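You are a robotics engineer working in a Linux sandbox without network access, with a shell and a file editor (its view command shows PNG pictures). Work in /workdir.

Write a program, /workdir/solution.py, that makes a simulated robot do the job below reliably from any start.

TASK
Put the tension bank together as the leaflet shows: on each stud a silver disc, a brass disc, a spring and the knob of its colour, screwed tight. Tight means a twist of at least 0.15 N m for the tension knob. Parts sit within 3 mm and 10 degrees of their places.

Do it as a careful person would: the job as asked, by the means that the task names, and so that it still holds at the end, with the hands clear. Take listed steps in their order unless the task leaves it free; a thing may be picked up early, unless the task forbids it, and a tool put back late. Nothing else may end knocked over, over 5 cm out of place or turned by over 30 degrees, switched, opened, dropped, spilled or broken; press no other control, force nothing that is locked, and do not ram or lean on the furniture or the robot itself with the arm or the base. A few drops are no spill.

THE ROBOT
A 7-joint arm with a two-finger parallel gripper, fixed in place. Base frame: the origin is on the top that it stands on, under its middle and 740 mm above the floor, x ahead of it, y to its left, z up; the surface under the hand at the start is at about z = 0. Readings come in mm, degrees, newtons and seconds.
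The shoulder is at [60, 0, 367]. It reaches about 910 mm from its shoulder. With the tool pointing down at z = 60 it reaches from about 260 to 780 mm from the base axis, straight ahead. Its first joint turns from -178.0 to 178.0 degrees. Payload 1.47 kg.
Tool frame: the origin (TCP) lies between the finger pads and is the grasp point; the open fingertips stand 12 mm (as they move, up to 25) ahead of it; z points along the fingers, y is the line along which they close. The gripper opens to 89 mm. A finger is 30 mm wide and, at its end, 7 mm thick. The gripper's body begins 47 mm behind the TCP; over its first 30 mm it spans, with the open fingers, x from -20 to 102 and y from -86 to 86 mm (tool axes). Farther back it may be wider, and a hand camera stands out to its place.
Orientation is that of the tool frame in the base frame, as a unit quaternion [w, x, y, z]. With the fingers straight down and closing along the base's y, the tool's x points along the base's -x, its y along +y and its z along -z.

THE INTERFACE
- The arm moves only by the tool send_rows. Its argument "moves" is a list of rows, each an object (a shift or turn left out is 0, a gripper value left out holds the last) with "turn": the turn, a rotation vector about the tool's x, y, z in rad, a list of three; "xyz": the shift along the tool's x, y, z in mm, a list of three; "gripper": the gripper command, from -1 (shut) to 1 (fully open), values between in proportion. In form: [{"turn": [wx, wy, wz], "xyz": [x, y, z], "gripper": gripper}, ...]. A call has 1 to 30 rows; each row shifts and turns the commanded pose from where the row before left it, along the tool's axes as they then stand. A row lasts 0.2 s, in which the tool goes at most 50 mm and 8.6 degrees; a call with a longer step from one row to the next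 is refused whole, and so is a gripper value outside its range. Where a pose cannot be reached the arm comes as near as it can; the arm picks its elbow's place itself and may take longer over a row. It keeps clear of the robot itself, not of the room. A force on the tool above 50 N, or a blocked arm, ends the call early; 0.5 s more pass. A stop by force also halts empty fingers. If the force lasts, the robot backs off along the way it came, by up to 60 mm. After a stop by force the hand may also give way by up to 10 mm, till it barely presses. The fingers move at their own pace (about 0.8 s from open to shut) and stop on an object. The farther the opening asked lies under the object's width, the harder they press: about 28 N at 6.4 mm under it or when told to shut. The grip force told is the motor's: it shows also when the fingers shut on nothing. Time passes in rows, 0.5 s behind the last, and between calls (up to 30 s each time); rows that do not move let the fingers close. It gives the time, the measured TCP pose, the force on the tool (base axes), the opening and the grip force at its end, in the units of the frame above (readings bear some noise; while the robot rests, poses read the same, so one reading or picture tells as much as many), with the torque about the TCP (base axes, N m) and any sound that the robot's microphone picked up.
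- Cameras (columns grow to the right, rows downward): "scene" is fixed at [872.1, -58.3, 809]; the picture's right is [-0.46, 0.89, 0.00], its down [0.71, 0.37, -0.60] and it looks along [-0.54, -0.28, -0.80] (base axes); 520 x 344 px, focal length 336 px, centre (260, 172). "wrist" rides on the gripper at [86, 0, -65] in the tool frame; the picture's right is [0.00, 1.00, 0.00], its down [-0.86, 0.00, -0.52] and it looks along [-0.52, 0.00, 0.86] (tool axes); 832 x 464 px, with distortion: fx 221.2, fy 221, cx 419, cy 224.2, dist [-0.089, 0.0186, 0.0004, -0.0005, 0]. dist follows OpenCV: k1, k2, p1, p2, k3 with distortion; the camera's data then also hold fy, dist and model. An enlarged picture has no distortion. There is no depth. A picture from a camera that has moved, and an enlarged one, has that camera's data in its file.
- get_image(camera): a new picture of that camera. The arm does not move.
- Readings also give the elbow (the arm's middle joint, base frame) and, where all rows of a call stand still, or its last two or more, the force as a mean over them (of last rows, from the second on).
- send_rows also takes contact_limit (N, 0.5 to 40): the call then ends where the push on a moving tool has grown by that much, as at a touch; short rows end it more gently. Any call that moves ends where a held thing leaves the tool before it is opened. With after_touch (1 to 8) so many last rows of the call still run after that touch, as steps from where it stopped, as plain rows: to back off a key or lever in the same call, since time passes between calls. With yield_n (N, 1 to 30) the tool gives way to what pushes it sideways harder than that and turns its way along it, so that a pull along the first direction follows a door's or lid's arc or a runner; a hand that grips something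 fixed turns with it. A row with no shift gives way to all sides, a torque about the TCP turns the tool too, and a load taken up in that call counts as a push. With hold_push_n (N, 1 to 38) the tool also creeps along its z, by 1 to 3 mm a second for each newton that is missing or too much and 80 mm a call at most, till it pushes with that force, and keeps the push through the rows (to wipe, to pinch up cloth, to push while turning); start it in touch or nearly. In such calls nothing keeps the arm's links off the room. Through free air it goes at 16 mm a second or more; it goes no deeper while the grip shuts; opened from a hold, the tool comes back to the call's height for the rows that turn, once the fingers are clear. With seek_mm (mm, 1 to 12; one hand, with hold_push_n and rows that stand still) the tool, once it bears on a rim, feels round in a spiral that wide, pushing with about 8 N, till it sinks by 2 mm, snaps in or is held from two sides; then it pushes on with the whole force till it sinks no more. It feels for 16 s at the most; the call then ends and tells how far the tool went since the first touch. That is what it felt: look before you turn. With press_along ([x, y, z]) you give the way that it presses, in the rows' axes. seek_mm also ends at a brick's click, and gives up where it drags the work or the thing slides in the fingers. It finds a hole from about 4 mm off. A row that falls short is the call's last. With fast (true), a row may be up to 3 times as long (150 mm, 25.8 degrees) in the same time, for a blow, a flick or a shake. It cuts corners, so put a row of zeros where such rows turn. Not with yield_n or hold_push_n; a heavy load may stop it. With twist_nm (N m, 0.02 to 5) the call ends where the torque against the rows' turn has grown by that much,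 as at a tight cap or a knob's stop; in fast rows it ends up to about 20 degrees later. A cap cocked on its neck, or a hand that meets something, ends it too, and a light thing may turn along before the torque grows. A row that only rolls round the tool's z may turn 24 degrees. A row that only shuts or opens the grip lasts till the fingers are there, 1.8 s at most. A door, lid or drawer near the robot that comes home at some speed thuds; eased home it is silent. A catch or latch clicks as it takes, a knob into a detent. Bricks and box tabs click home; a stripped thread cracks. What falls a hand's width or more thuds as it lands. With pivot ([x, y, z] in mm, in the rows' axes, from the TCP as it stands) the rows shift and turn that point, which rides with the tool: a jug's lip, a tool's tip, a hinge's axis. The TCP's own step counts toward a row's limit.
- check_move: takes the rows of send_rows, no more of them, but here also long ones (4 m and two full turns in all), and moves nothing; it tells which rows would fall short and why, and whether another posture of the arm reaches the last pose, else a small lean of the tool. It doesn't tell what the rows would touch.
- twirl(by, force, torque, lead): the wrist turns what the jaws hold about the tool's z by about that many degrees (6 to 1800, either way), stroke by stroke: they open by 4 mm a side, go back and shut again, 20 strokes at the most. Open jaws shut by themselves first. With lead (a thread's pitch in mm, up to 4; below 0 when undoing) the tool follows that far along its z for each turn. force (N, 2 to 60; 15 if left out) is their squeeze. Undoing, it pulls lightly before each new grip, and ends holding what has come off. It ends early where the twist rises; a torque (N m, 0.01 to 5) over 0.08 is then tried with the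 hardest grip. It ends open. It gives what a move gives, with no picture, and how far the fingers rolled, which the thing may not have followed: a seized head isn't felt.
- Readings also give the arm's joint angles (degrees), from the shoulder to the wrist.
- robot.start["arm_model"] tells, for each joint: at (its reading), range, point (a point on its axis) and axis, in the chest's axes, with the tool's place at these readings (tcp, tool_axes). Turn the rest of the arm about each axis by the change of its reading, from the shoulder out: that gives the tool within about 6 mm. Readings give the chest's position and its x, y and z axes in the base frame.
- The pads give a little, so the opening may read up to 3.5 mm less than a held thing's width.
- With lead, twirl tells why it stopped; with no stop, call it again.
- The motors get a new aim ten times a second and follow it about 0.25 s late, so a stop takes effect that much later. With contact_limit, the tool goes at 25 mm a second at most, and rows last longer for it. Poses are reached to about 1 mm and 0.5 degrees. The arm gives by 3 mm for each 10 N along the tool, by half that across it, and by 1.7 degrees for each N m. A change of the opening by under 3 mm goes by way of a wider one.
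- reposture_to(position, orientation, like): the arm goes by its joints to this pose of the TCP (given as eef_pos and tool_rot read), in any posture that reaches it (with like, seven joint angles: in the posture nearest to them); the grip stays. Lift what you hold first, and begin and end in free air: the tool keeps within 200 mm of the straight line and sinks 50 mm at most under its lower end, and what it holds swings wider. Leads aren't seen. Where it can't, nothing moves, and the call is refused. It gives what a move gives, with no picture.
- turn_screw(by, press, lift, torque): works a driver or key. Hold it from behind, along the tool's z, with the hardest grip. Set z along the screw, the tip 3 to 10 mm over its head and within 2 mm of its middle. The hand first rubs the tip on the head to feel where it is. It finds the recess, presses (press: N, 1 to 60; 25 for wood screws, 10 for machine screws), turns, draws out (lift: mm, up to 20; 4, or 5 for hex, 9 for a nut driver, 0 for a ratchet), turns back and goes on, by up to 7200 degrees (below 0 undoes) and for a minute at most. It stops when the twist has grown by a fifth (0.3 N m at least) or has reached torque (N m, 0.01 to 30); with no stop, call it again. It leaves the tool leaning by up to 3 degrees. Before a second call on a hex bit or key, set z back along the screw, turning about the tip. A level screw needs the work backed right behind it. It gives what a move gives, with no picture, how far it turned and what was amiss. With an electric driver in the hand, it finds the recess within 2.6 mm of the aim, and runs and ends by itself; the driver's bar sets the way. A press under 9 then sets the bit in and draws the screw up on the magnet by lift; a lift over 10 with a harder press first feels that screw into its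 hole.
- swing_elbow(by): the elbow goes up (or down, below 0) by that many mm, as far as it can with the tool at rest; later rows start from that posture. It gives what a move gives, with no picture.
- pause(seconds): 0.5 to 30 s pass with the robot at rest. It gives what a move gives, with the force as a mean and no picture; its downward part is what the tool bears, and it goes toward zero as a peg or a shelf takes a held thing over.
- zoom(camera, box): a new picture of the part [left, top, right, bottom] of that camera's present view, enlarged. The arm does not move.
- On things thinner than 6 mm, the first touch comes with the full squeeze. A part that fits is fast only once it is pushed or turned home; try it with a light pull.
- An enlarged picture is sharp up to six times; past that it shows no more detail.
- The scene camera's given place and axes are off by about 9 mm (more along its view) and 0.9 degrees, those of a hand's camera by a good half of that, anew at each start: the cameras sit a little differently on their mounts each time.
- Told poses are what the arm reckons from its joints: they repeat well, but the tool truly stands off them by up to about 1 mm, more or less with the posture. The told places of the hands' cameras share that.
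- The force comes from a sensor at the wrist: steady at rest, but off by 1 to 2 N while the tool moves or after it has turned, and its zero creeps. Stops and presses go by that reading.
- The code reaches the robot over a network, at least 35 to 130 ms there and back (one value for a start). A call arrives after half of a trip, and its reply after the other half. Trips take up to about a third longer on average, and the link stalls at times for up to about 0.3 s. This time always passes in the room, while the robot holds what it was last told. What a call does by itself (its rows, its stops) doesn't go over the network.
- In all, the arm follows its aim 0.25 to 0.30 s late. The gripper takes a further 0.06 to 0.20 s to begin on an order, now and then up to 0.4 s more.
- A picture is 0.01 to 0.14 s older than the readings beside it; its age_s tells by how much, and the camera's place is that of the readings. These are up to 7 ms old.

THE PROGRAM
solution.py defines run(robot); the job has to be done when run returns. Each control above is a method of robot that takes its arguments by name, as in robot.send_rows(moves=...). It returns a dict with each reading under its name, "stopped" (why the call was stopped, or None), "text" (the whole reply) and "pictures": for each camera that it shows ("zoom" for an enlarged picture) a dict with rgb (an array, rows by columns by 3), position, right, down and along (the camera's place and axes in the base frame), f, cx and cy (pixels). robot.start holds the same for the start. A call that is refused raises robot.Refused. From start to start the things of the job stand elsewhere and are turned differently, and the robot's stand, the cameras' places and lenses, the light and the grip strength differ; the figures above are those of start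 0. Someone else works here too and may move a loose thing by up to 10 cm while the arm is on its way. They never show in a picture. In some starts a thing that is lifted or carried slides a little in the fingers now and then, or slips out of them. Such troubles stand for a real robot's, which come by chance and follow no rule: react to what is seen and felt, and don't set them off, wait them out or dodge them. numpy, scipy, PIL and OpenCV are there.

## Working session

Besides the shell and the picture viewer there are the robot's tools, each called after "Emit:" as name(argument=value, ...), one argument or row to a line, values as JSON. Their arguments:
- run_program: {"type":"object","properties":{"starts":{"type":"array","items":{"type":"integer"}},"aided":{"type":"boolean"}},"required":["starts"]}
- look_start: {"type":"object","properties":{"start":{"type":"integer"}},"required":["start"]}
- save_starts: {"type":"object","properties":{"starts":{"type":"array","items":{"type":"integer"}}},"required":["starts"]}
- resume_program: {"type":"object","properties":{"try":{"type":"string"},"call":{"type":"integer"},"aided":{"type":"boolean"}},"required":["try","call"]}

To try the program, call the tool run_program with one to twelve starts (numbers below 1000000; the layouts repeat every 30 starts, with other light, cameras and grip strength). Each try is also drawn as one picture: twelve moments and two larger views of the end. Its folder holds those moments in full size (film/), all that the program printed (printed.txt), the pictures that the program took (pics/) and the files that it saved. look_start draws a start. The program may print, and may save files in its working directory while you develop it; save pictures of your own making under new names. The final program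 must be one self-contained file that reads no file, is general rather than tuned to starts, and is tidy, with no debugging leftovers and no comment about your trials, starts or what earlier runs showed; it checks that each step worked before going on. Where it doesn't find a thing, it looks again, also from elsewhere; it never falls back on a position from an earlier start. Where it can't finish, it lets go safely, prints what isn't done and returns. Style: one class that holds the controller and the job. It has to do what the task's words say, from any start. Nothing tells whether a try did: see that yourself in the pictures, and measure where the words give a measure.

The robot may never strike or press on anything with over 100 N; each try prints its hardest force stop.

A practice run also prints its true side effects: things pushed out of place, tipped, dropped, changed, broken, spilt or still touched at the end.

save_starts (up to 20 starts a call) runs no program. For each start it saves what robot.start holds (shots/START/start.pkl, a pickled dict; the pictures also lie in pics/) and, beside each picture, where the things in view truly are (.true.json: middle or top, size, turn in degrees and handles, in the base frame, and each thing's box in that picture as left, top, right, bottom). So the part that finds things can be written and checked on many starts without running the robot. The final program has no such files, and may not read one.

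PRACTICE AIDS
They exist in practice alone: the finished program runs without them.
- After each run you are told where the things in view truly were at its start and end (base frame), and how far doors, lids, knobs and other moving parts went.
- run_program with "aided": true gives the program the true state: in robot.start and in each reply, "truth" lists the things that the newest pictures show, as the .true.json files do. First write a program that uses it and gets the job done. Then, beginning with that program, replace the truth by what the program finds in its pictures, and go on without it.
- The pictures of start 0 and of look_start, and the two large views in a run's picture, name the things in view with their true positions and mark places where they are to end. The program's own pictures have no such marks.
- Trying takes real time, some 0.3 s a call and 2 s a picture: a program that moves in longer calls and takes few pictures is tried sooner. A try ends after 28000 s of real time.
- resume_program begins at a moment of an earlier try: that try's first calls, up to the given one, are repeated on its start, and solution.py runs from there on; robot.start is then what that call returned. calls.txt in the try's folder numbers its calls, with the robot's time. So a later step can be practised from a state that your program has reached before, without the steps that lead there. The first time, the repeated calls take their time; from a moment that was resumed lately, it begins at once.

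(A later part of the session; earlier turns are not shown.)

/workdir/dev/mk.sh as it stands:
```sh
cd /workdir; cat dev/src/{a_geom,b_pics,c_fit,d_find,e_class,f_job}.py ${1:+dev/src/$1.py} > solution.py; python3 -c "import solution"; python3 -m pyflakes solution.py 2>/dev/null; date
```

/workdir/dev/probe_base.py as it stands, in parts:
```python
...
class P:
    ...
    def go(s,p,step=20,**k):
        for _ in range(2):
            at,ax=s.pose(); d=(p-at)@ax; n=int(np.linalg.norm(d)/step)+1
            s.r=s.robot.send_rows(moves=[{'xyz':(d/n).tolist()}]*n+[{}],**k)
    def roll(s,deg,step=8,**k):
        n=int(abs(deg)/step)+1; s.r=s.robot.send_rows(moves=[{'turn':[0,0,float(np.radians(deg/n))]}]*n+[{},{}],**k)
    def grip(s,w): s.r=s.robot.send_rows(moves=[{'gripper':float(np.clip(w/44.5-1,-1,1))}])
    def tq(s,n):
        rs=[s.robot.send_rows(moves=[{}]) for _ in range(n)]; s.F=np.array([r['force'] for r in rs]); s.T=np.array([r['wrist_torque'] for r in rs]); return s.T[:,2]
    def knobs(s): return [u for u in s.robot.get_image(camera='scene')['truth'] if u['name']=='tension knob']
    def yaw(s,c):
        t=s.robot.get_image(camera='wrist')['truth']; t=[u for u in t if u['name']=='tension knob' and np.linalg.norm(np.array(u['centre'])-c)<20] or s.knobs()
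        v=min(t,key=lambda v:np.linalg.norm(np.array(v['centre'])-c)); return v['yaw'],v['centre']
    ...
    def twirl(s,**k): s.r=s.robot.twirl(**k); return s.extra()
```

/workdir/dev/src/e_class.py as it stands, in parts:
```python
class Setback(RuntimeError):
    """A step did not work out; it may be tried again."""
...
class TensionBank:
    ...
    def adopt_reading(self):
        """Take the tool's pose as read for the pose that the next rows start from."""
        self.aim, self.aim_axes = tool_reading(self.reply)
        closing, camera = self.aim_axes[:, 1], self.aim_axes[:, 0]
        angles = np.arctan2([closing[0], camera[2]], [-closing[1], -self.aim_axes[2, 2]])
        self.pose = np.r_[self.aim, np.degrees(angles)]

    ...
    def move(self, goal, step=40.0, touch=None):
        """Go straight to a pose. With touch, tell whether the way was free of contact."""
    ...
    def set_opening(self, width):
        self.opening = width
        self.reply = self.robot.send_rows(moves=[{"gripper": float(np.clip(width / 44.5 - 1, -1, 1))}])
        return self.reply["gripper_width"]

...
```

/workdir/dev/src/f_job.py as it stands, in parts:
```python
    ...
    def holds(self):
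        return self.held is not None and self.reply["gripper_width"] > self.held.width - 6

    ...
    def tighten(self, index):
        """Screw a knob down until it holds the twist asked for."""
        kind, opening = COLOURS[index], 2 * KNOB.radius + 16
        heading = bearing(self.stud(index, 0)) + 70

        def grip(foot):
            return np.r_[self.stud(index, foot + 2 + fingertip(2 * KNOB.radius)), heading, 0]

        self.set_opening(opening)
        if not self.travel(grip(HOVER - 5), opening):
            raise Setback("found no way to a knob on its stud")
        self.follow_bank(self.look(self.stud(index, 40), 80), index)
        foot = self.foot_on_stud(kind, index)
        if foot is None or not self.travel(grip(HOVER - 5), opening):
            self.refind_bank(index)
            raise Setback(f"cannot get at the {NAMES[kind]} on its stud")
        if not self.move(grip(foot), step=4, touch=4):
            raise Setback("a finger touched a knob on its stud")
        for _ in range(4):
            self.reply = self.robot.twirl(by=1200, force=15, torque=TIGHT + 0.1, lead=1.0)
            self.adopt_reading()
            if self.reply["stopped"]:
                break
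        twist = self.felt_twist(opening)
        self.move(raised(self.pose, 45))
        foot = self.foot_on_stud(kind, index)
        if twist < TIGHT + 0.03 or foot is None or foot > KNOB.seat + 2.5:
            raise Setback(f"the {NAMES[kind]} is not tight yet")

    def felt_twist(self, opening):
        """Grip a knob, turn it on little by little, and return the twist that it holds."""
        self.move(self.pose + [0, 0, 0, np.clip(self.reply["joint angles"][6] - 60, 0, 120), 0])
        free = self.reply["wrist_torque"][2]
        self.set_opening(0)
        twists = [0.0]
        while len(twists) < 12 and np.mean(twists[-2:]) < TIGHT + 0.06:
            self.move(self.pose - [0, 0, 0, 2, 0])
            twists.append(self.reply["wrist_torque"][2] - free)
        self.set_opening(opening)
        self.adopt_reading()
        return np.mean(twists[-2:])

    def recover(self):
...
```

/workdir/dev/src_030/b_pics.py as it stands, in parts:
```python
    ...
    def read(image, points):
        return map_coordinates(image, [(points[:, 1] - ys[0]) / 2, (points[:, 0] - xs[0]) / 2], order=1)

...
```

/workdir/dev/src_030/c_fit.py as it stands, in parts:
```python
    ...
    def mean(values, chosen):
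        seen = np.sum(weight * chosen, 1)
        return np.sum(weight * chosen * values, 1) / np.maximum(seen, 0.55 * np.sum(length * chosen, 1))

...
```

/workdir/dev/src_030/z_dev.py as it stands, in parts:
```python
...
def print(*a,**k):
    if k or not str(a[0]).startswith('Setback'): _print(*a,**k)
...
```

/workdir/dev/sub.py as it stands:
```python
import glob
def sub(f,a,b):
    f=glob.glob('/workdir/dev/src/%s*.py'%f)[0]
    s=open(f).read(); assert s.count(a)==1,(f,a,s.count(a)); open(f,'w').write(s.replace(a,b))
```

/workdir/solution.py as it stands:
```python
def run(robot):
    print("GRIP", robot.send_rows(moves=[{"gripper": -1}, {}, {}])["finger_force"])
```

Emit:
run_program(
  starts=[2000,2001,2002,2003,2004,2005,2007,2008,2009,2011],
  aided=true,
)

```text
start 2000: the program ran to its end; ended at 2 s after 1 calls; force stops 0; side effects: none; picture: runs/036_start2000/film.png
truly, at the start (base frame, mm): lower tension disc middle [250.0, 420.0, 19.0], turned 0.0 degrees; upper tension disc middle [640.0, 420.0, 19.0], turned 0.0 degrees; cone spring middle [133.0, 331.0, 16.0], turned 126.0 degrees; lower tension disc middle [185.0, 420.0, 19.0], turned 0.0 degrees; upper tension disc middle [705.0, 420.0, 19.0], turned 0.0 degrees; cone spring middle [347.0, 454.0, 16.0], turned 72.0 degrees; lower tension disc middle [250.0, 355.0, 19.0], turned 0.0 degrees; upper tension disc middle [640.0, 355.0, 19.0], turned 0.0 degrees; cone spring middle [453.0, 422.0, 16.0], turned -160.0 degrees; lower tension disc middle [185.0, 355.0, 19.0], turned 0.0 degrees; upper tension disc middle [705.0, 355.0, 19.0], turned 0.0 degrees; cone spring middle [402.0, 451.0, 16.0], turned -17.0 degrees; tension knob middle [457.0, 125.0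, 8.0], turned 37.0 degrees; tension knob middle [587.0, 454.0, 16.0], turned 74.0 degrees; tension knob middle [395.0, 208.0, 16.0], turned -107.0 degrees; tension knob middle [797.0, 236.0, 16.0], turned -120.0 degrees
truly, at the end (base frame, mm): lower tension disc middle [250.0, 420.0, 19.0], turned 0.0 degrees; upper tension disc middle [640.0, 420.0, 19.0], turned 0.0 degrees; cone spring middle [133.0, 331.0, 16.0], turned 126.0 degrees; lower tension disc middle [185.0, 420.0, 19.0], turned 0.0 degrees; upper tension disc middle [705.0, 420.0, 19.0], turned 0.0 degrees; cone spring middle [347.0, 454.0, 16.0], turned 72.0 degrees; lower tension disc middle [250.0, 355.0, 19.0], turned 0.0 degrees; upper tension disc middle [640.0, 355.0, 19.0], turned 0.0 degrees; cone spring middle [453.0, 422.0, 16.0], turned -160.0 degrees; lower tension disc middle [185.0, 355.0, 19.0], turned 0.0 degrees; upper tension disc middle [705.0, 355.0, 19.0], turned 0.0 degrees; cone spring middle [402.0, 451.0, 16.0], turned -17.0 degrees; tension knob middle [457.0, 125.0, 8.0], turned 37.0 degrees; tension knob middle [587.0, 454.0, 16.0], turned 74.0 degrees; tension knob middle [395.0, 208.0, 16.0], turned -107.0 degrees; tension knob middle [797.0, 236.0, 16.0], turned -120.0 degrees
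GRIP 19.6

start 2001: the program ran to its end; ended at 2 s after 1 calls; force stops 0; side effects: none; picture: runs/036_start2001/film.png
truly, at the start (base frame, mm): lower tension disc middle [250.0, 420.0, 19.0], turned 0.0 degrees; upper tension disc middle [640.0, 420.0, 19.0], turned 0.0 degrees; cone spring middle [484.0, 448.0, 16.0], turned -90.0 degrees; lower tension disc middle [185.0, 420.0, 19.0], turned 0.0 degrees; upper tension disc middle [705.0, 420.0, 19.0], turned 0.0 degrees; cone spring middle [113.0, 404.0, 16.0], turned 38.0 degrees; lower tension disc middle [250.0, 355.0, 19.0], turned 0.0 degrees; upper tension disc middle [640.0, 355.0, 19.0], turned 0.0 degrees; cone spring middle [513.0, 132.0, 8.0], turned -45.0 degrees; lower tension disc middle [185.0, 355.0, 19.0], turned 0.0 degrees; upper tension disc middle [705.0, 355.0, 19.0], turned 0.0 degrees; cone spring middle [469.0, 146.0, 16.0], turned -94.0 degrees; tension knob middle [678.0, 292.0, 16.0], turned -19.0 degrees; tension knob middle [654.0, 188.0, 16.0], turned -22.0 degrees; tension knob middle [753.0, 397.0, 16.0], turned 165.0 degrees; tension knob middle [390.0, 421.0, 16.0], turned -98.0 degrees
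truly, at the end (base frame, mm): lower tension disc middle [250.0, 420.0, 19.0], turned 0.0 degrees; upper tension disc middle [640.0, 420.0, 19.0], turned 0.0 degrees; cone spring middle [484.0, 448.0, 16.0], turned -90.0 degrees; lower tension disc middle [185.0, 420.0, 19.0], turned 0.0 degrees; upper tension disc middle [705.0, 420.0, 19.0], turned 0.0 degrees; cone spring middle [113.0, 404.0, 16.0], turned 38.0 degrees; lower tension disc middle [250.0, 355.0, 19.0], turned 0.0 degrees; upper tension disc middle [640.0, 355.0, 19.0], turned 0.0 degrees; cone spring middle [513.0, 132.0, 8.0], turned -45.0 degrees; lower tension disc middle [185.0, 355.0, 19.0], turned 0.0 degrees; upper tension disc middle [705.0, 355.0, 19.0], turned 0.0 degrees; cone spring middle [469.0, 146.0, 16.0], turned -94.0 degrees; tension knob middle [678.0, 292.0, 16.0], turned -19.0 degrees; tension knob middle [654.0, 188.0, 16.0], turned -22.0 degrees; tension knob middle [753.0, 397.0, 16.0], turned 165.0 degrees; tension knob middle [390.0, 421.0, 16.0], turned -98.0 degrees
GRIP 22.7

start 2002: the program ran to its end; ended at 2 s after 1 calls; force stops 0; side effects: none; picture: runs/036_start2002/film.png
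truly, at the start (base frame, mm): lower tension disc middle [403.0, 191.0, 19.0], turned -45.0 degrees; upper tension disc middle [679.0, -85.0, 19.0], turned -45.0 degrees; cone spring middle [591.0, 49.0, 16.0], turned 158.0 degrees; lower tension disc middle [357.0, 237.0, 19.0], turned -45.0 degrees; upper tension disc middle [725.0, -131.0, 19.0], turned -45.0 degrees; cone spring middle [359.0, -92.0, 16.0], turned -96.0 degrees; lower tension disc middle [357.0, 145.0, 19.0], turned -45.0 degrees; upper tension disc middle [633.0, -131.0, 19.0], turned -45.0 degrees; cone spring middle [261.0, 233.0, 16.0], turned -43.0 degrees; lower tension disc middle [311.0, 191.0, 19.0], turned -45.0 degrees; upper tension disc middle [679.0, -177.0, 19.0], turned -45.0 degrees; cone spring middle [190.0, -10.0, 8.0], turned 44.0 degrees; tension knob middle [791.0, -178.0, 16.0], turned 133.0 degrees; tension knob middle [617.0, -176.0, 16.0], turned 136.0 degrees; tension knob middle [629.0, -318.0, 16.0], turned 78.0 degrees; tension knob middle [482.0, -301.0, 8.0], turned -14.0 degrees
truly, at the end (base frame, mm): lower tension disc middle [403.0, 191.0, 19.0], turned -45.0 degrees; upper tension disc middle [679.0, -85.0, 19.0], turned -45.0 degrees; cone spring middle [591.0, 49.0, 16.0], turned 158.0 degrees; lower tension disc middle [357.0, 237.0, 19.0], turned -45.0 degrees; upper tension disc middle [725.0, -131.0, 19.0], turned -45.0 degrees; cone spring middle [359.0, -92.0, 16.0], turned -96.0 degrees; lower tension disc middle [357.0, 145.0, 19.0], turned -45.0 degrees; upper tension disc middle [633.0, -131.0, 19.0], turned -45.0 degrees; cone spring middle [261.0, 233.0, 16.0], turned -43.0 degrees; lower tension disc middle [311.0, 191.0, 19.0],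 turned -45.0 degrees; upper tension disc middle [679.0, -177.0, 19.0], turned -45.0 degrees; cone spring middle [190.0, -10.0, 8.0], turned 44.0 degrees; tension knob middle [791.0, -178.0, 16.0], turned 133.0 degrees; tension knob middle [617.0, -176.0, 16.0], turned 136.0 degrees; tension knob middle [629.0, -318.0, 16.0], turned 78.0 degrees; tension knob middle [482.0, -301.0, 8.0], turned -14.0 degrees
GRIP 22.5

start 2003: the program ran to its end; ended at 2 s after 1 calls; force stops 0; side effects: none; picture: runs/036_start2003/film.png
truly, at the start (base frame, mm): lower tension disc middle [438.0, 156.0, 19.0], turned -45.0 degrees; upper tension disc middle [714.0, -120.0, 19.0], turned -45.0 degrees; cone spring middle [191.0, -8.0, 8.0], turned 133.0 degrees; lower tension disc middle [392.0, 202.0, 19.0], turned -45.0 degrees; upper tension disc middle [760.0, -166.0, 19.0], turned -45.0 degrees; cone spring middle [249.0, -59.0, 12.0], turned -158.0 degrees; lower tension disc middle [392.0, 110.0, 19.0], turned -45.0 degrees; upper tension disc middle [668.0, -166.0, 19.0], turned -45.0 degrees; cone spring middle [513.0, 105.0, 16.0], turned 64.0 degrees; lower tension disc middle [346.0, 156.0, 19.0], turned -45.0 degrees; upper tension disc middle [714.0, -212.0, 19.0], turned -45.0 degrees; cone spring middle [433.0, 250.0, 8.0], turned 154.0 degrees; tension knob middle [564.0, 40.0, 16.0], turned -55.0 degrees; tension knob middle [319.0, -88.0, 16.0], turned -98.0 degrees; tension knob middle [631.0, -44.0, 16.0], turned 83.0 degrees; tension knob middle [730.0, -337.0, 16.0], turned -69.0 degrees
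truly, at the end (base frame, mm): lower tension disc middle [438.0, 156.0, 19.0], turned -45.0 degrees; upper tension disc middle [714.0, -120.0, 19.0], turned -45.0 degrees; cone spring middle [191.0, -8.0, 8.0], turned 133.0 degrees; lower tension disc middle [392.0, 202.0, 19.0], turned -45.0 degrees; upper tension disc middle [760.0, -166.0, 19.0], turned -45.0 degrees; cone spring middle [249.0, -59.0, 12.0], turned -158.0 degrees; lower tension disc middle [392.0, 110.0, 19.0], turned -45.0 degrees; upper tension disc middle [668.0, -166.0, 19.0], turned -45.0 degrees; cone spring middle [513.0, 105.0, 16.0], turned 64.0 degrees; lower tension disc middle [346.0, 156.0, 19.0], turned -45.0 degrees; upper tension disc middle [714.0, -212.0, 19.0], turned -45.0 degrees; cone spring middle [433.0, 250.0, 8.0], turned 154.0 degrees; tension knob middle [564.0, 40.0, 16.0], turned -55.0 degrees; tension knob middle [319.0, -88.0, 16.0], turned -98.0 degrees; tension knob middle [631.0, -44.0, 16.0], turned 83.0 degrees; tension knob middle [730.0, -337.0, 16.0], turned -69.0 degrees
GRIP 22.7

start 2004: the program ran to its end; ended at 2 s after 1 calls; force stops 0; side effects: none; picture: runs/036_start2004/film.png
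truly, at the start (base frame, mm): lower tension disc middle [300.0, 420.0, 19.0], turned 0.0 degrees; upper tension disc middle [690.0, 420.0, 19.0], turned 0.0 degrees; cone spring middle [391.0, 444.0, 16.0], turned 28.0 degrees; lower tension disc middle [235.0, 420.0, 19.0], turned 0.0 degrees; upper tension disc middle [755.0, 420.0, 19.0], turned 0.0 degrees; cone spring middle [229.0, 463.0, 16.0], turned -60.0 degrees; lower tension disc middle [300.0, 355.0, 19.0], turned 0.0 degrees; upper tension disc middle [690.0, 355.0, 19.0], turned 0.0 degrees; cone spring middle [524.0, 70.0, 8.0], turned 121.0 degrees; lower tension disc middle [235.0, 355.0, 19.0], turned 0.0 degrees; upper tension disc middle [755.0, 355.0, 19.0], turned 0.0 degrees; cone spring middle [444.0, 450.0, 16.0], turned 160.0 degrees; tension knob middle [739.0, 130.0, 8.0], turned 96.0 degrees; tension knob middle [708.0, 177.0, 16.0], turned -92.0 degrees; tension knob middle [527.0, 219.0, 16.0], turned -127.0 degrees; tension knob middle [466.0, 185.0, 16.0], turned -82.0 degrees
truly, at the end (base frame, mm): lower tension disc middle [300.0, 420.0, 19.0], turned 0.0 degrees; upper tension disc middle [690.0, 420.0, 19.0], turned 0.0 degrees; cone spring middle [391.0, 444.0, 16.0], turned 28.0 degrees; lower tension disc middle [235.0, 420.0, 19.0], turned 0.0 degrees; upper tension disc middle [755.0, 420.0, 19.0], turned 0.0 degrees; cone spring middle [229.0, 463.0, 16.0], turned -60.0 degrees; lower tension disc middle [300.0, 355.0, 19.0], turned 0.0 degrees; upper tension disc middle [690.0, 355.0, 19.0], turned 0.0 degrees; cone spring middle [524.0, 70.0, 8.0], turned 121.0 degrees; lower tension disc middle [235.0, 355.0, 19.0], turned 0.0 degrees; upper tension disc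 middle [755.0, 355.0, 19.0], turned 0.0 degrees; cone spring middle [444.0, 450.0, 16.0], turned 160.0 degrees; tension knob middle [739.0, 130.0, 8.0], turned 96.0 degrees; tension knob middle [708.0, 177.0, 16.0], turned -92.0 degrees; tension knob middle [527.0, 219.0, 16.0], turned -127.0 degrees; tension knob middle [466.0, 185.0, 16.0], turned -82.0 degrees
GRIP 19.9

start 2005: the program ran to its end; ended at 2 s after 1 calls; force stops 0; side effects: none; picture: runs/036_start2005/film.png
truly, at the start (base frame, mm): lower tension disc middle [200.0, 420.0, 19.0], turned 0.0 degrees; upper tension disc middle [590.0, 420.0, 19.0], turned 0.0 degrees; cone spring middle [265.0, 193.0, 16.0], turned 100.0 degrees; lower tension disc middle [135.0, 420.0, 19.0], turned 0.0 degrees; upper tension disc middle [655.0, 420.0, 19.0], turned 0.0 degrees; cone spring middle [36.0, 357.0, 16.0], turned -88.0 degrees; lower tension disc middle [200.0, 355.0, 19.0], turned 0.0 degrees; upper tension disc middle [590.0, 355.0, 19.0], turned 0.0 degrees; cone spring middle [392.0, 148.0, 16.0], turned -136.0 degrees; lower tension disc middle [135.0, 355.0, 19.0], turned 0.0 degrees; upper tension disc middle [655.0, 355.0, 19.0], turned 0.0 degrees; cone spring middle [77.0, 268.0, 16.0], turned -7.0 degrees; tension knob middle [718.0, 304.0, 16.0], turned 122.0 degrees; tension knob middle [321.0, 230.0, 16.0], turned 8.0 degrees; tension knob middle [593.0, 135.0, 11.0], turned 111.0 degrees; tension knob middle [490.0, 208.0, 16.0], turned 81.0 degrees
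truly, at the end (base frame, mm): lower tension disc middle [200.0, 420.0, 19.0], turned 0.0 degrees; upper tension disc middle [590.0, 420.0, 19.0], turned 0.0 degrees; cone spring middle [265.0, 193.0, 16.0], turned 100.0 degrees; lower tension disc middle [135.0, 420.0, 19.0], turned 0.0 degrees; upper tension disc middle [655.0, 420.0, 19.0], turned 0.0 degrees; cone spring middle [36.0, 357.0, 16.0], turned -88.0 degrees; lower tension disc middle [200.0, 355.0, 19.0], turned 0.0 degrees; upper tension disc middle [590.0, 355.0, 19.0], turned 0.0 degrees; cone spring middle [392.0, 148.0, 16.0], turned -136.0 degrees; lower tension disc middle [135.0, 355.0, 19.0], turned 0.0 degrees; upper tension disc middle [655.0, 355.0, 19.0], turned 0.0 degrees; cone spring middle [77.0, 268.0, 16.0], turned -7.0 degrees; tension knob middle [718.0, 304.0, 16.0], turned 122.0 degrees; tension knob middle [321.0, 230.0, 16.0], turned 8.0 degrees; tension knob middle [593.0, 135.0, 11.0], turned 111.0 degrees; tension knob middle [490.0, 208.0, 16.0], turned 81.0 degrees
GRIP 22.6

start 2007: the program ran to its end; ended at 2 s after 1 calls; force stops 0; side effects: none; picture: runs/036_start2007/film.png
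truly, at the start (base frame, mm): lower tension disc middle [403.0, 191.0, 19.0], turned -45.0 degrees; upper tension disc middle [679.0, -85.0, 19.0], turned -45.0 degrees; cone spring middle [451.0, -107.0, 16.0], turned 74.0 degrees; lower tension disc middle [357.0, 237.0, 19.0], turned -45.0 degrees; upper tension disc middle [725.0, -131.0, 19.0], turned -45.0 degrees; cone spring middle [547.0, 45.0, 16.0], turned 76.0 degrees; lower tension disc middle [357.0, 145.0, 19.0], turned -45.0 degrees; upper tension disc middle [633.0, -131.0, 19.0], turned -45.0 degrees; cone spring middle [398.0, 284.0, 8.0], turned -155.0 degrees; lower tension disc middle [311.0, 191.0, 19.0], turned -45.0 degrees; upper tension disc middle [679.0, -177.0, 19.0], turned -45.0 degrees; cone spring middle [335.0, 38.0, 16.0], turned -65.0 degrees; tension knob middle [512.0, -185.0, 16.0], turned -57.0 degrees; tension knob middle [513.0, -267.0, 16.0], turned 74.0 degrees; tension knob middle [583.0, -168.0, 16.0], turned -35.0 degrees; tension knob middle [761.0, -219.0, 16.0], turned -14.0 degrees
truly, at the end (base frame, mm): lower tension disc middle [403.0, 191.0, 19.0], turned -45.0 degrees; upper tension disc middle [679.0, -85.0, 19.0], turned -45.0 degrees; cone spring middle [451.0, -107.0, 16.0], turned 74.0 degrees; lower tension disc middle [357.0, 237.0, 19.0], turned -45.0 degrees; upper tension disc middle [725.0, -131.0, 19.0], turned -45.0 degrees; cone spring middle [547.0, 45.0, 16.0], turned 76.0 degrees; lower tension disc middle [357.0, 145.0, 19.0], turned -45.0 degrees; upper tension disc middle [633.0, -131.0, 19.0], turned -45.0 degrees; cone spring middle [398.0, 284.0, 8.0], turned -155.0 degrees; lower tension disc middle [311.0, 191.0, 19.0],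 turned -45.0 degrees; upper tension disc middle [679.0, -177.0, 19.0], turned -45.0 degrees; cone spring middle [335.0, 38.0, 16.0], turned -65.0 degrees; tension knob middle [512.0, -185.0, 16.0], turned -57.0 degrees; tension knob middle [513.0, -267.0, 16.0], turned 74.0 degrees; tension knob middle [583.0, -168.0, 16.0], turned -35.0 degrees; tension knob middle [761.0, -219.0, 16.0], turned -14.0 degrees
GRIP 18.2

start 2008: the program ran to its end; ended at 2 s after 1 calls; force stops 0; side effects: none; picture: runs/036_start2008/film.png
truly, at the start (base frame, mm): lower tension disc middle [200.0, 420.0, 19.0], turned 0.0 degrees; upper tension disc middle [590.0, 420.0, 19.0], turned 0.0 degrees; cone spring middle [332.0, 128.0, 8.0], turned 19.0 degrees; lower tension disc middle [135.0, 420.0, 19.0], turned 0.0 degrees; upper tension disc middle [655.0, 420.0, 19.0], turned 0.0 degrees; cone spring middle [274.0, 263.0, 16.0], turned -7.0 degrees; lower tension disc middle [200.0, 355.0, 19.0], turned 0.0 degrees; upper tension disc middle [590.0, 355.0, 19.0], turned 0.0 degrees; cone spring middle [445.0, 187.0, 16.0], turned 125.0 degrees; lower tension disc middle [135.0, 355.0, 19.0], turned 0.0 degrees; upper tension disc middle [655.0, 355.0, 19.0], turned 0.0 degrees; cone spring middle [261.0, 178.0, 16.0], turned -164.0 degrees; tension knob middle [501.0, 434.0, 16.0], turned 38.0 degrees; tension knob middle [745.0, 213.0, 16.0], turned 143.0 degrees; tension knob middle [413.0, 258.0, 16.0], turned -7.0 degrees; tension knob middle [354.0, 261.0, 16.0], turned 161.0 degrees
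truly, at the end (base frame, mm): lower tension disc middle [200.0, 420.0, 19.0], turned 0.0 degrees; upper tension disc middle [590.0, 420.0, 19.0], turned 0.0 degrees; cone spring middle [332.0, 128.0, 8.0], turned 19.0 degrees; lower tension disc middle [135.0, 420.0, 19.0], turned 0.0 degrees; upper tension disc middle [655.0, 420.0, 19.0], turned 0.0 degrees; cone spring middle [274.0, 263.0, 16.0], turned -7.0 degrees; lower tension disc middle [200.0, 355.0, 19.0], turned 0.0 degrees; upper tension disc middle [590.0, 355.0, 19.0], turned 0.0 degrees; cone spring middle [445.0, 187.0, 16.0], turned 125.0 degrees; lower tension disc middle [135.0, 355.0, 19.0], turned 0.0 degrees; upper tension disc middle [655.0, 355.0, 19.0], turned 0.0 degrees; cone spring middle [261.0, 178.0, 16.0], turned -164.0 degrees; tension knob middle [501.0, 434.0, 16.0], turned 38.0 degrees; tension knob middle [745.0, 213.0, 16.0], turned 143.0 degrees; tension knob middle [413.0, 258.0, 16.0], turned -7.0 degrees; tension knob middle [354.0, 261.0, 16.0], turned 161.0 degrees
GRIP 20.5

start 2009: the program ran to its end; ended at 2 s after 1 calls; force stops 0; side effects: none; picture: runs/036_start2009/film.png
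truly, at the start (base frame, mm): lower tension disc middle [200.0, 420.0, 19.0], turned 0.0 degrees; upper tension disc middle [590.0, 420.0, 19.0], turned 0.0 degrees; cone spring middle [62.0, 300.0, 16.0], turned -30.0 degrees; lower tension disc middle [135.0, 420.0, 19.0], turned 0.0 degrees; upper tension disc middle [655.0, 420.0, 19.0], turned 0.0 degrees; cone spring middle [266.0, 263.0, 16.0], turned -148.0 degrees; lower tension disc middle [200.0, 355.0, 19.0], turned 0.0 degrees; upper tension disc middle [590.0, 355.0, 19.0], turned 0.0 degrees; cone spring middle [167.0, 309.0, 16.0], turned -31.0 degrees; lower tension disc middle [135.0, 355.0, 19.0], turned 0.0 degrees; upper tension disc middle [655.0, 355.0, 19.0], turned 0.0 degrees; cone spring middle [255.0, 170.0, 16.0], turned -176.0 degrees; tension knob middle [351.0, 176.0, 16.0], turned -165.0 degrees; tension knob middle [567.0, 170.0, 16.0], turned 105.0 degrees; tension knob middle [707.0, 487.0, 14.0], turned -176.0 degrees; tension knob middle [751.0, 233.0, 16.0], turned 19.0 degrees
truly, at the end (base frame, mm): lower tension disc middle [200.0, 420.0, 19.0], turned 0.0 degrees; upper tension disc middle [590.0, 420.0, 19.0], turned 0.0 degrees; cone spring middle [62.0, 300.0, 16.0], turned -30.0 degrees; lower tension disc middle [135.0, 420.0, 19.0], turned 0.0 degrees; upper tension disc middle [655.0, 420.0, 19.0], turned 0.0 degrees; cone spring middle [266.0, 263.0, 16.0], turned -148.0 degrees; lower tension disc middle [200.0, 355.0, 19.0], turned 0.0 degrees; upper tension disc middle [590.0, 355.0, 19.0], turned 0.0 degrees; cone spring middle [167.0, 309.0, 16.0], turned -31.0 degrees; lower tension disc middle [135.0, 355.0, 19.0], turned 0.0 degrees; upper tension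 disc middle [655.0, 355.0, 19.0], turned 0.0 degrees; cone spring middle [255.0, 170.0, 16.0], turned -176.0 degrees; tension knob middle [351.0, 176.0, 16.0], turned -165.0 degrees; tension knob middle [567.0, 170.0, 16.0], turned 105.0 degrees; tension knob middle [707.0, 487.0, 14.0], turned -176.0 degrees; tension knob middle [751.0, 233.0, 16.0], turned 19.0 degrees
GRIP 18.9

start 2011: the program ran to its end; ended at 2 s after 1 calls; force stops 0; side effects: none; picture: runs/036_start2011/film.png
truly, at the start (base frame, mm): lower tension disc middle [403.0, 191.0, 19.0], turned -45.0 degrees; upper tension disc middle [679.0, -85.0, 19.0], turned -45.0 degrees; cone spring middle [462.0, -139.0, 16.0], turned -3.0 degrees; lower tension disc middle [357.0, 237.0, 19.0], turned -45.0 degrees; upper tension disc middle [725.0, -131.0, 19.0], turned -45.0 degrees; cone spring middle [392.0, -132.0, 16.0], turned -141.0 degrees; lower tension disc middle [357.0, 145.0, 19.0], turned -45.0 degrees; upper tension disc middle [633.0, -131.0, 19.0], turned -45.0 degrees; cone spring middle [416.0, -57.0, 16.0], turned 147.0 degrees; lower tension disc middle [311.0, 191.0, 19.0], turned -45.0 degrees; upper tension disc middle [679.0, -177.0, 19.0], turned -45.0 degrees; cone spring middle [489.0, 100.0, 16.0], turned 124.0 degrees; tension knob middle [693.0, -266.0, 16.0], turned 78.0 degrees; tension knob middle [590.0, 21.0, 16.0], turned -83.0 degrees; tension knob middle [317.0, -98.0, 16.0], turned 20.0 degrees; tension knob middle [617.0, -240.0, 16.0], turned -140.0 degrees
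truly, at the end (base frame, mm): lower tension disc middle [403.0, 191.0, 19.0], turned -45.0 degrees; upper tension disc middle [679.0, -85.0, 19.0], turned -45.0 degrees; cone spring middle [462.0, -139.0, 16.0], turned -3.0 degrees; lower tension disc middle [357.0, 237.0, 19.0], turned -45.0 degrees; upper tension disc middle [725.0, -131.0, 19.0], turned -45.0 degrees; cone spring middle [392.0, -132.0, 16.0], turned -141.0 degrees; lower tension disc middle [357.0, 145.0, 19.0], turned -45.0 degrees; upper tension disc middle [633.0, -131.0, 19.0], turned -45.0 degrees; cone spring middle [416.0, -57.0, 16.0], turned 147.0 degrees; lower tension disc middle [311.0, 191.0, 19.0], turned -45.0 degrees; upper tension disc middle [679.0, -177.0, 19.0], turned -45.0 degrees; cone spring middle [489.0, 100.0, 16.0], turned 124.0 degrees; tension knob middle [693.0, -266.0, 16.0], turned 78.0 degrees; tension knob middle [590.0, 21.0, 16.0], turned -83.0 degrees; tension knob middle [317.0, -98.0, 16.0], turned 20.0 degrees; tension knob middle [617.0, -240.0, 16.0], turned -140.0 degrees
GRIP 18.3
```

```bash
cd /workdir; for d in runs/*_start0; do echo $d $(grep -c twirl $d/calls.txt) $(tail -1 $d/calls.txt); done; cat dev/probe_base.py - > solution.py <<'E'
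def run(robot):
    p=P(robot); ks=p.knobs(); p.roll(-p.r['joint angles'][6])
    for u in ks[:3]:
        c=np.array(u['centre'],float); p.go(c+[0,0,70]); p.go(c+[0,0,20.5],step=5); y0=p.yaw(c)[0]; print('knob',c)
        for k in range(2):
            free=p.tq(1).mean(); p.grip(0); T=[]
            for i in range(14):
                p.r=robot.send_rows(moves=[{'turn':[0,0,float(np.radians(2.5))]},{}]); T.append(p.r['wrist_torque'][2]-free)
            p.grip(44); print(np.array(T),'%.2f'%np.convolve(T,[1/3]*3,'valid').max(),y0-p.yaw(c)[0]); p.roll(-p.r['joint angles'][6]+7*(k+1))
        e=p.twirl(by=45,force=15,torque=0.3,lead=1.0); print(e,y0-p.yaw(c)[0]); p.grip(44)
        p.go(c+[0,0,70]); p.roll(-p.r['joint angles'][6])
E
```

```text
runs/004_start0 0 24 22.2 s get_image
```

Emit:
resume_program(
  try="031_start2011",
  call=575,
  aided=true,
)

```text
start 2011: the program ran to its end; ended at 1593 s after 150 calls; force stops 0; side effects: none; picture: runs/037_start2011/film.png
truly, at the start (base frame, mm): lower tension disc middle [403.0, 191.0, 19.0], turned -45.0 degrees; upper tension disc middle [679.0, -85.0, 19.0], turned -45.0 degrees; cone spring middle [462.0, -139.0, 16.0], turned -3.0 degrees; lower tension disc middle [357.0, 237.0, 19.0], turned -45.0 degrees; upper tension disc middle [725.0, -131.0, 19.0], turned -45.0 degrees; cone spring middle [392.0, -132.0, 16.0], turned -141.0 degrees; lower tension disc middle [357.0, 145.0, 19.0], turned -45.0 degrees; upper tension disc middle [633.0, -131.0, 19.0], turned -45.0 degrees; cone spring middle [416.0, -57.0, 16.0], turned 147.0 degrees; lower tension disc middle [311.0, 191.0, 19.0], turned -45.0 degrees; upper tension disc middle [679.0, -177.0, 19.0], turned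 -45.0 degrees; cone spring middle [489.0, 100.0, 16.0], turned 124.0 degrees; tension knob middle [693.0, -266.0, 16.0], turned 78.0 degrees; tension knob middle [590.0, 21.0, 16.0], turned -83.0 degrees; tension knob middle [317.0, -98.0, 16.0], turned 20.0 degrees; tension knob middle [617.0, -240.0, 16.0], turned -140.0 degrees
truly, at the end (base frame, mm): upper tension disc middle [412.0, 62.0, 35.0], turned -31.0 degrees; cone spring middle [550.0, -76.0, 46.0], turned 13.0 degrees; lower tension disc middle [458.0, 16.0, 30.0], turned -77.0 degrees; upper tension disc middle [457.0, 16.0, 35.0], turned -37.0 degrees; lower tension disc middle [504.0, -30.0, 30.0], turned -82.0 degrees; upper tension disc middle [549.0, -76.0, 35.0], turned -42.0 degrees; cone spring middle [458.0, 15.0, 46.0], turned 159.0 degrees; lower tension disc middle [549.0, -77.0, 30.0], turned -86.0 degrees; upper tension disc middle [504.0, -30.0, 35.0], turned -33.0 degrees; cone spring middle [504.0, -30.0, 46.0], turned 107.0 degrees; tension knob middle [412.0, 62.0, 62.0], turned 76.0 degrees; tension knob middle [457.0, 16.0, 62.0], turned -119.0 degrees; tension knob middle [503.0, -30.0, 62.0], turned 3.0 degrees; tension knob middle [549.0, -76.0, 62.0], turned -155.0 degrees; tension bank middle [480.0, -7.0, 38.0], turned -45.0 degrees; tension bank board middle [459.0, -28.0, 10.0], turned -45.0 degrees
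knob [412.  62.  62.]
[0.09 0.2  0.27 0.3  0.23 0.24 0.2  0.2  0.13 0.08 0.12 0.08 0.05 0.18] 0.27 2.0
[ 0.23  0.19  0.14  0.09  0.12  0.06 -0.01  0.06  0.17  0.3   0.23  0.23  0.19  0.15] 0.25 4.0
fingers rolled: 18.0 | strokes: 2 | stopped: the twist at the wrist rose to the torque asked for 4.0
knob [457.  16.  62.]
[ 0.09  0.1   0.1   0.06 -0.02  0.15  0.21  0.26  0.3   0.2   0.19  0.16  0.21  0.07] 0.26 6.0
[ 0.26  0.23  0.2   0.18  0.12  0.08  0.15  0.1   0.05 -0.07  0.2   0.22  0.23  0.23] 0.23 8.0
fingers rolled: 18.0 | strokes: 2 | stopped: the twist at the wrist rose to the torque asked for 9.0
knob [503. -30.  62.]
[ 0.19  0.22  0.31  0.31  0.24  0.12  0.14  0.18  0.1   0.1   0.1   0.08 -0.03  0.1 ] 0.29 5.0
[0.16 0.07 0.05 0.04 0.21 0.27 0.32 0.25 0.21 0.2  0.16 0.18 0.09 0.11] 0.28 7.0
fingers rolled: 1.0 | strokes: 2 | stopped: the twist at the wrist rose to the torque asked for 7.0
```

```bash
cd /workdir; cat > /tmp/e.py <<'E'
exec(open('/workdir/dev/sub.py').read())
sub('f_job','''        """Grip a knob, turn it on little by little, and return the twist that it holds."""
''','''        """Grip a knob, turn it on little by little, and return the twist that it holds. Readings
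        scatter, and fall where the pads slip over its flutes, so the best mean of three counts."""
''')
sub('f_job','''        twists = [0.0]
        while len(twists) < 12 and np.mean(twists[-2:]) < TIGHT + 0.06:
            self.move(self.pose - [0, 0, 0, 2, 0])
            twists.append(self.reply["wrist_torque"][2] - free)
        self.set_opening(opening)
        self.adopt_reading()
        return np.mean(twists[-2:])
''','''        readings, twist = [], 0.0
        while len(readings) < 14 and twist < TIGHT + 0.12:
            self.move(self.pose - [0, 0, 0, 2.5, 0])
            readings.append(self.reply["wrist_torque"][2] - free)
            twist = max(twist, sum(readings[-3:]) / 3)
        self.set_opening(opening)
        self.adopt_reading()
        return twist
''')
sub('f_job','''        if twist < TIGHT + 0.03 or foot is None or foot > KNOB.seat + 2.5:
            raise Setback(f"the {NAMES[kind]} is not tight yet")
''','''        if twist < TIGHT + 0.04 or foot is None or foot > KNOB.seat + 2.5:
            raise Setback(f"the {NAMES[kind]} is not tight yet")
        print(f"The {NAMES[kind]} holds {twist:.2f} N m.")
''')
E
python3 /tmp/e.py; bash dev/mk.sh; cp solution.py dev/final_038.py; grep -c "" solution.py; tail -5 solution.py
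```

```text
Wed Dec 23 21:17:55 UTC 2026
1652
        print("Not done: " + "; ".join(undone) if undone else "The tension bank is assembled and tight.")


def run(robot):
    TensionBank(robot).work()
```

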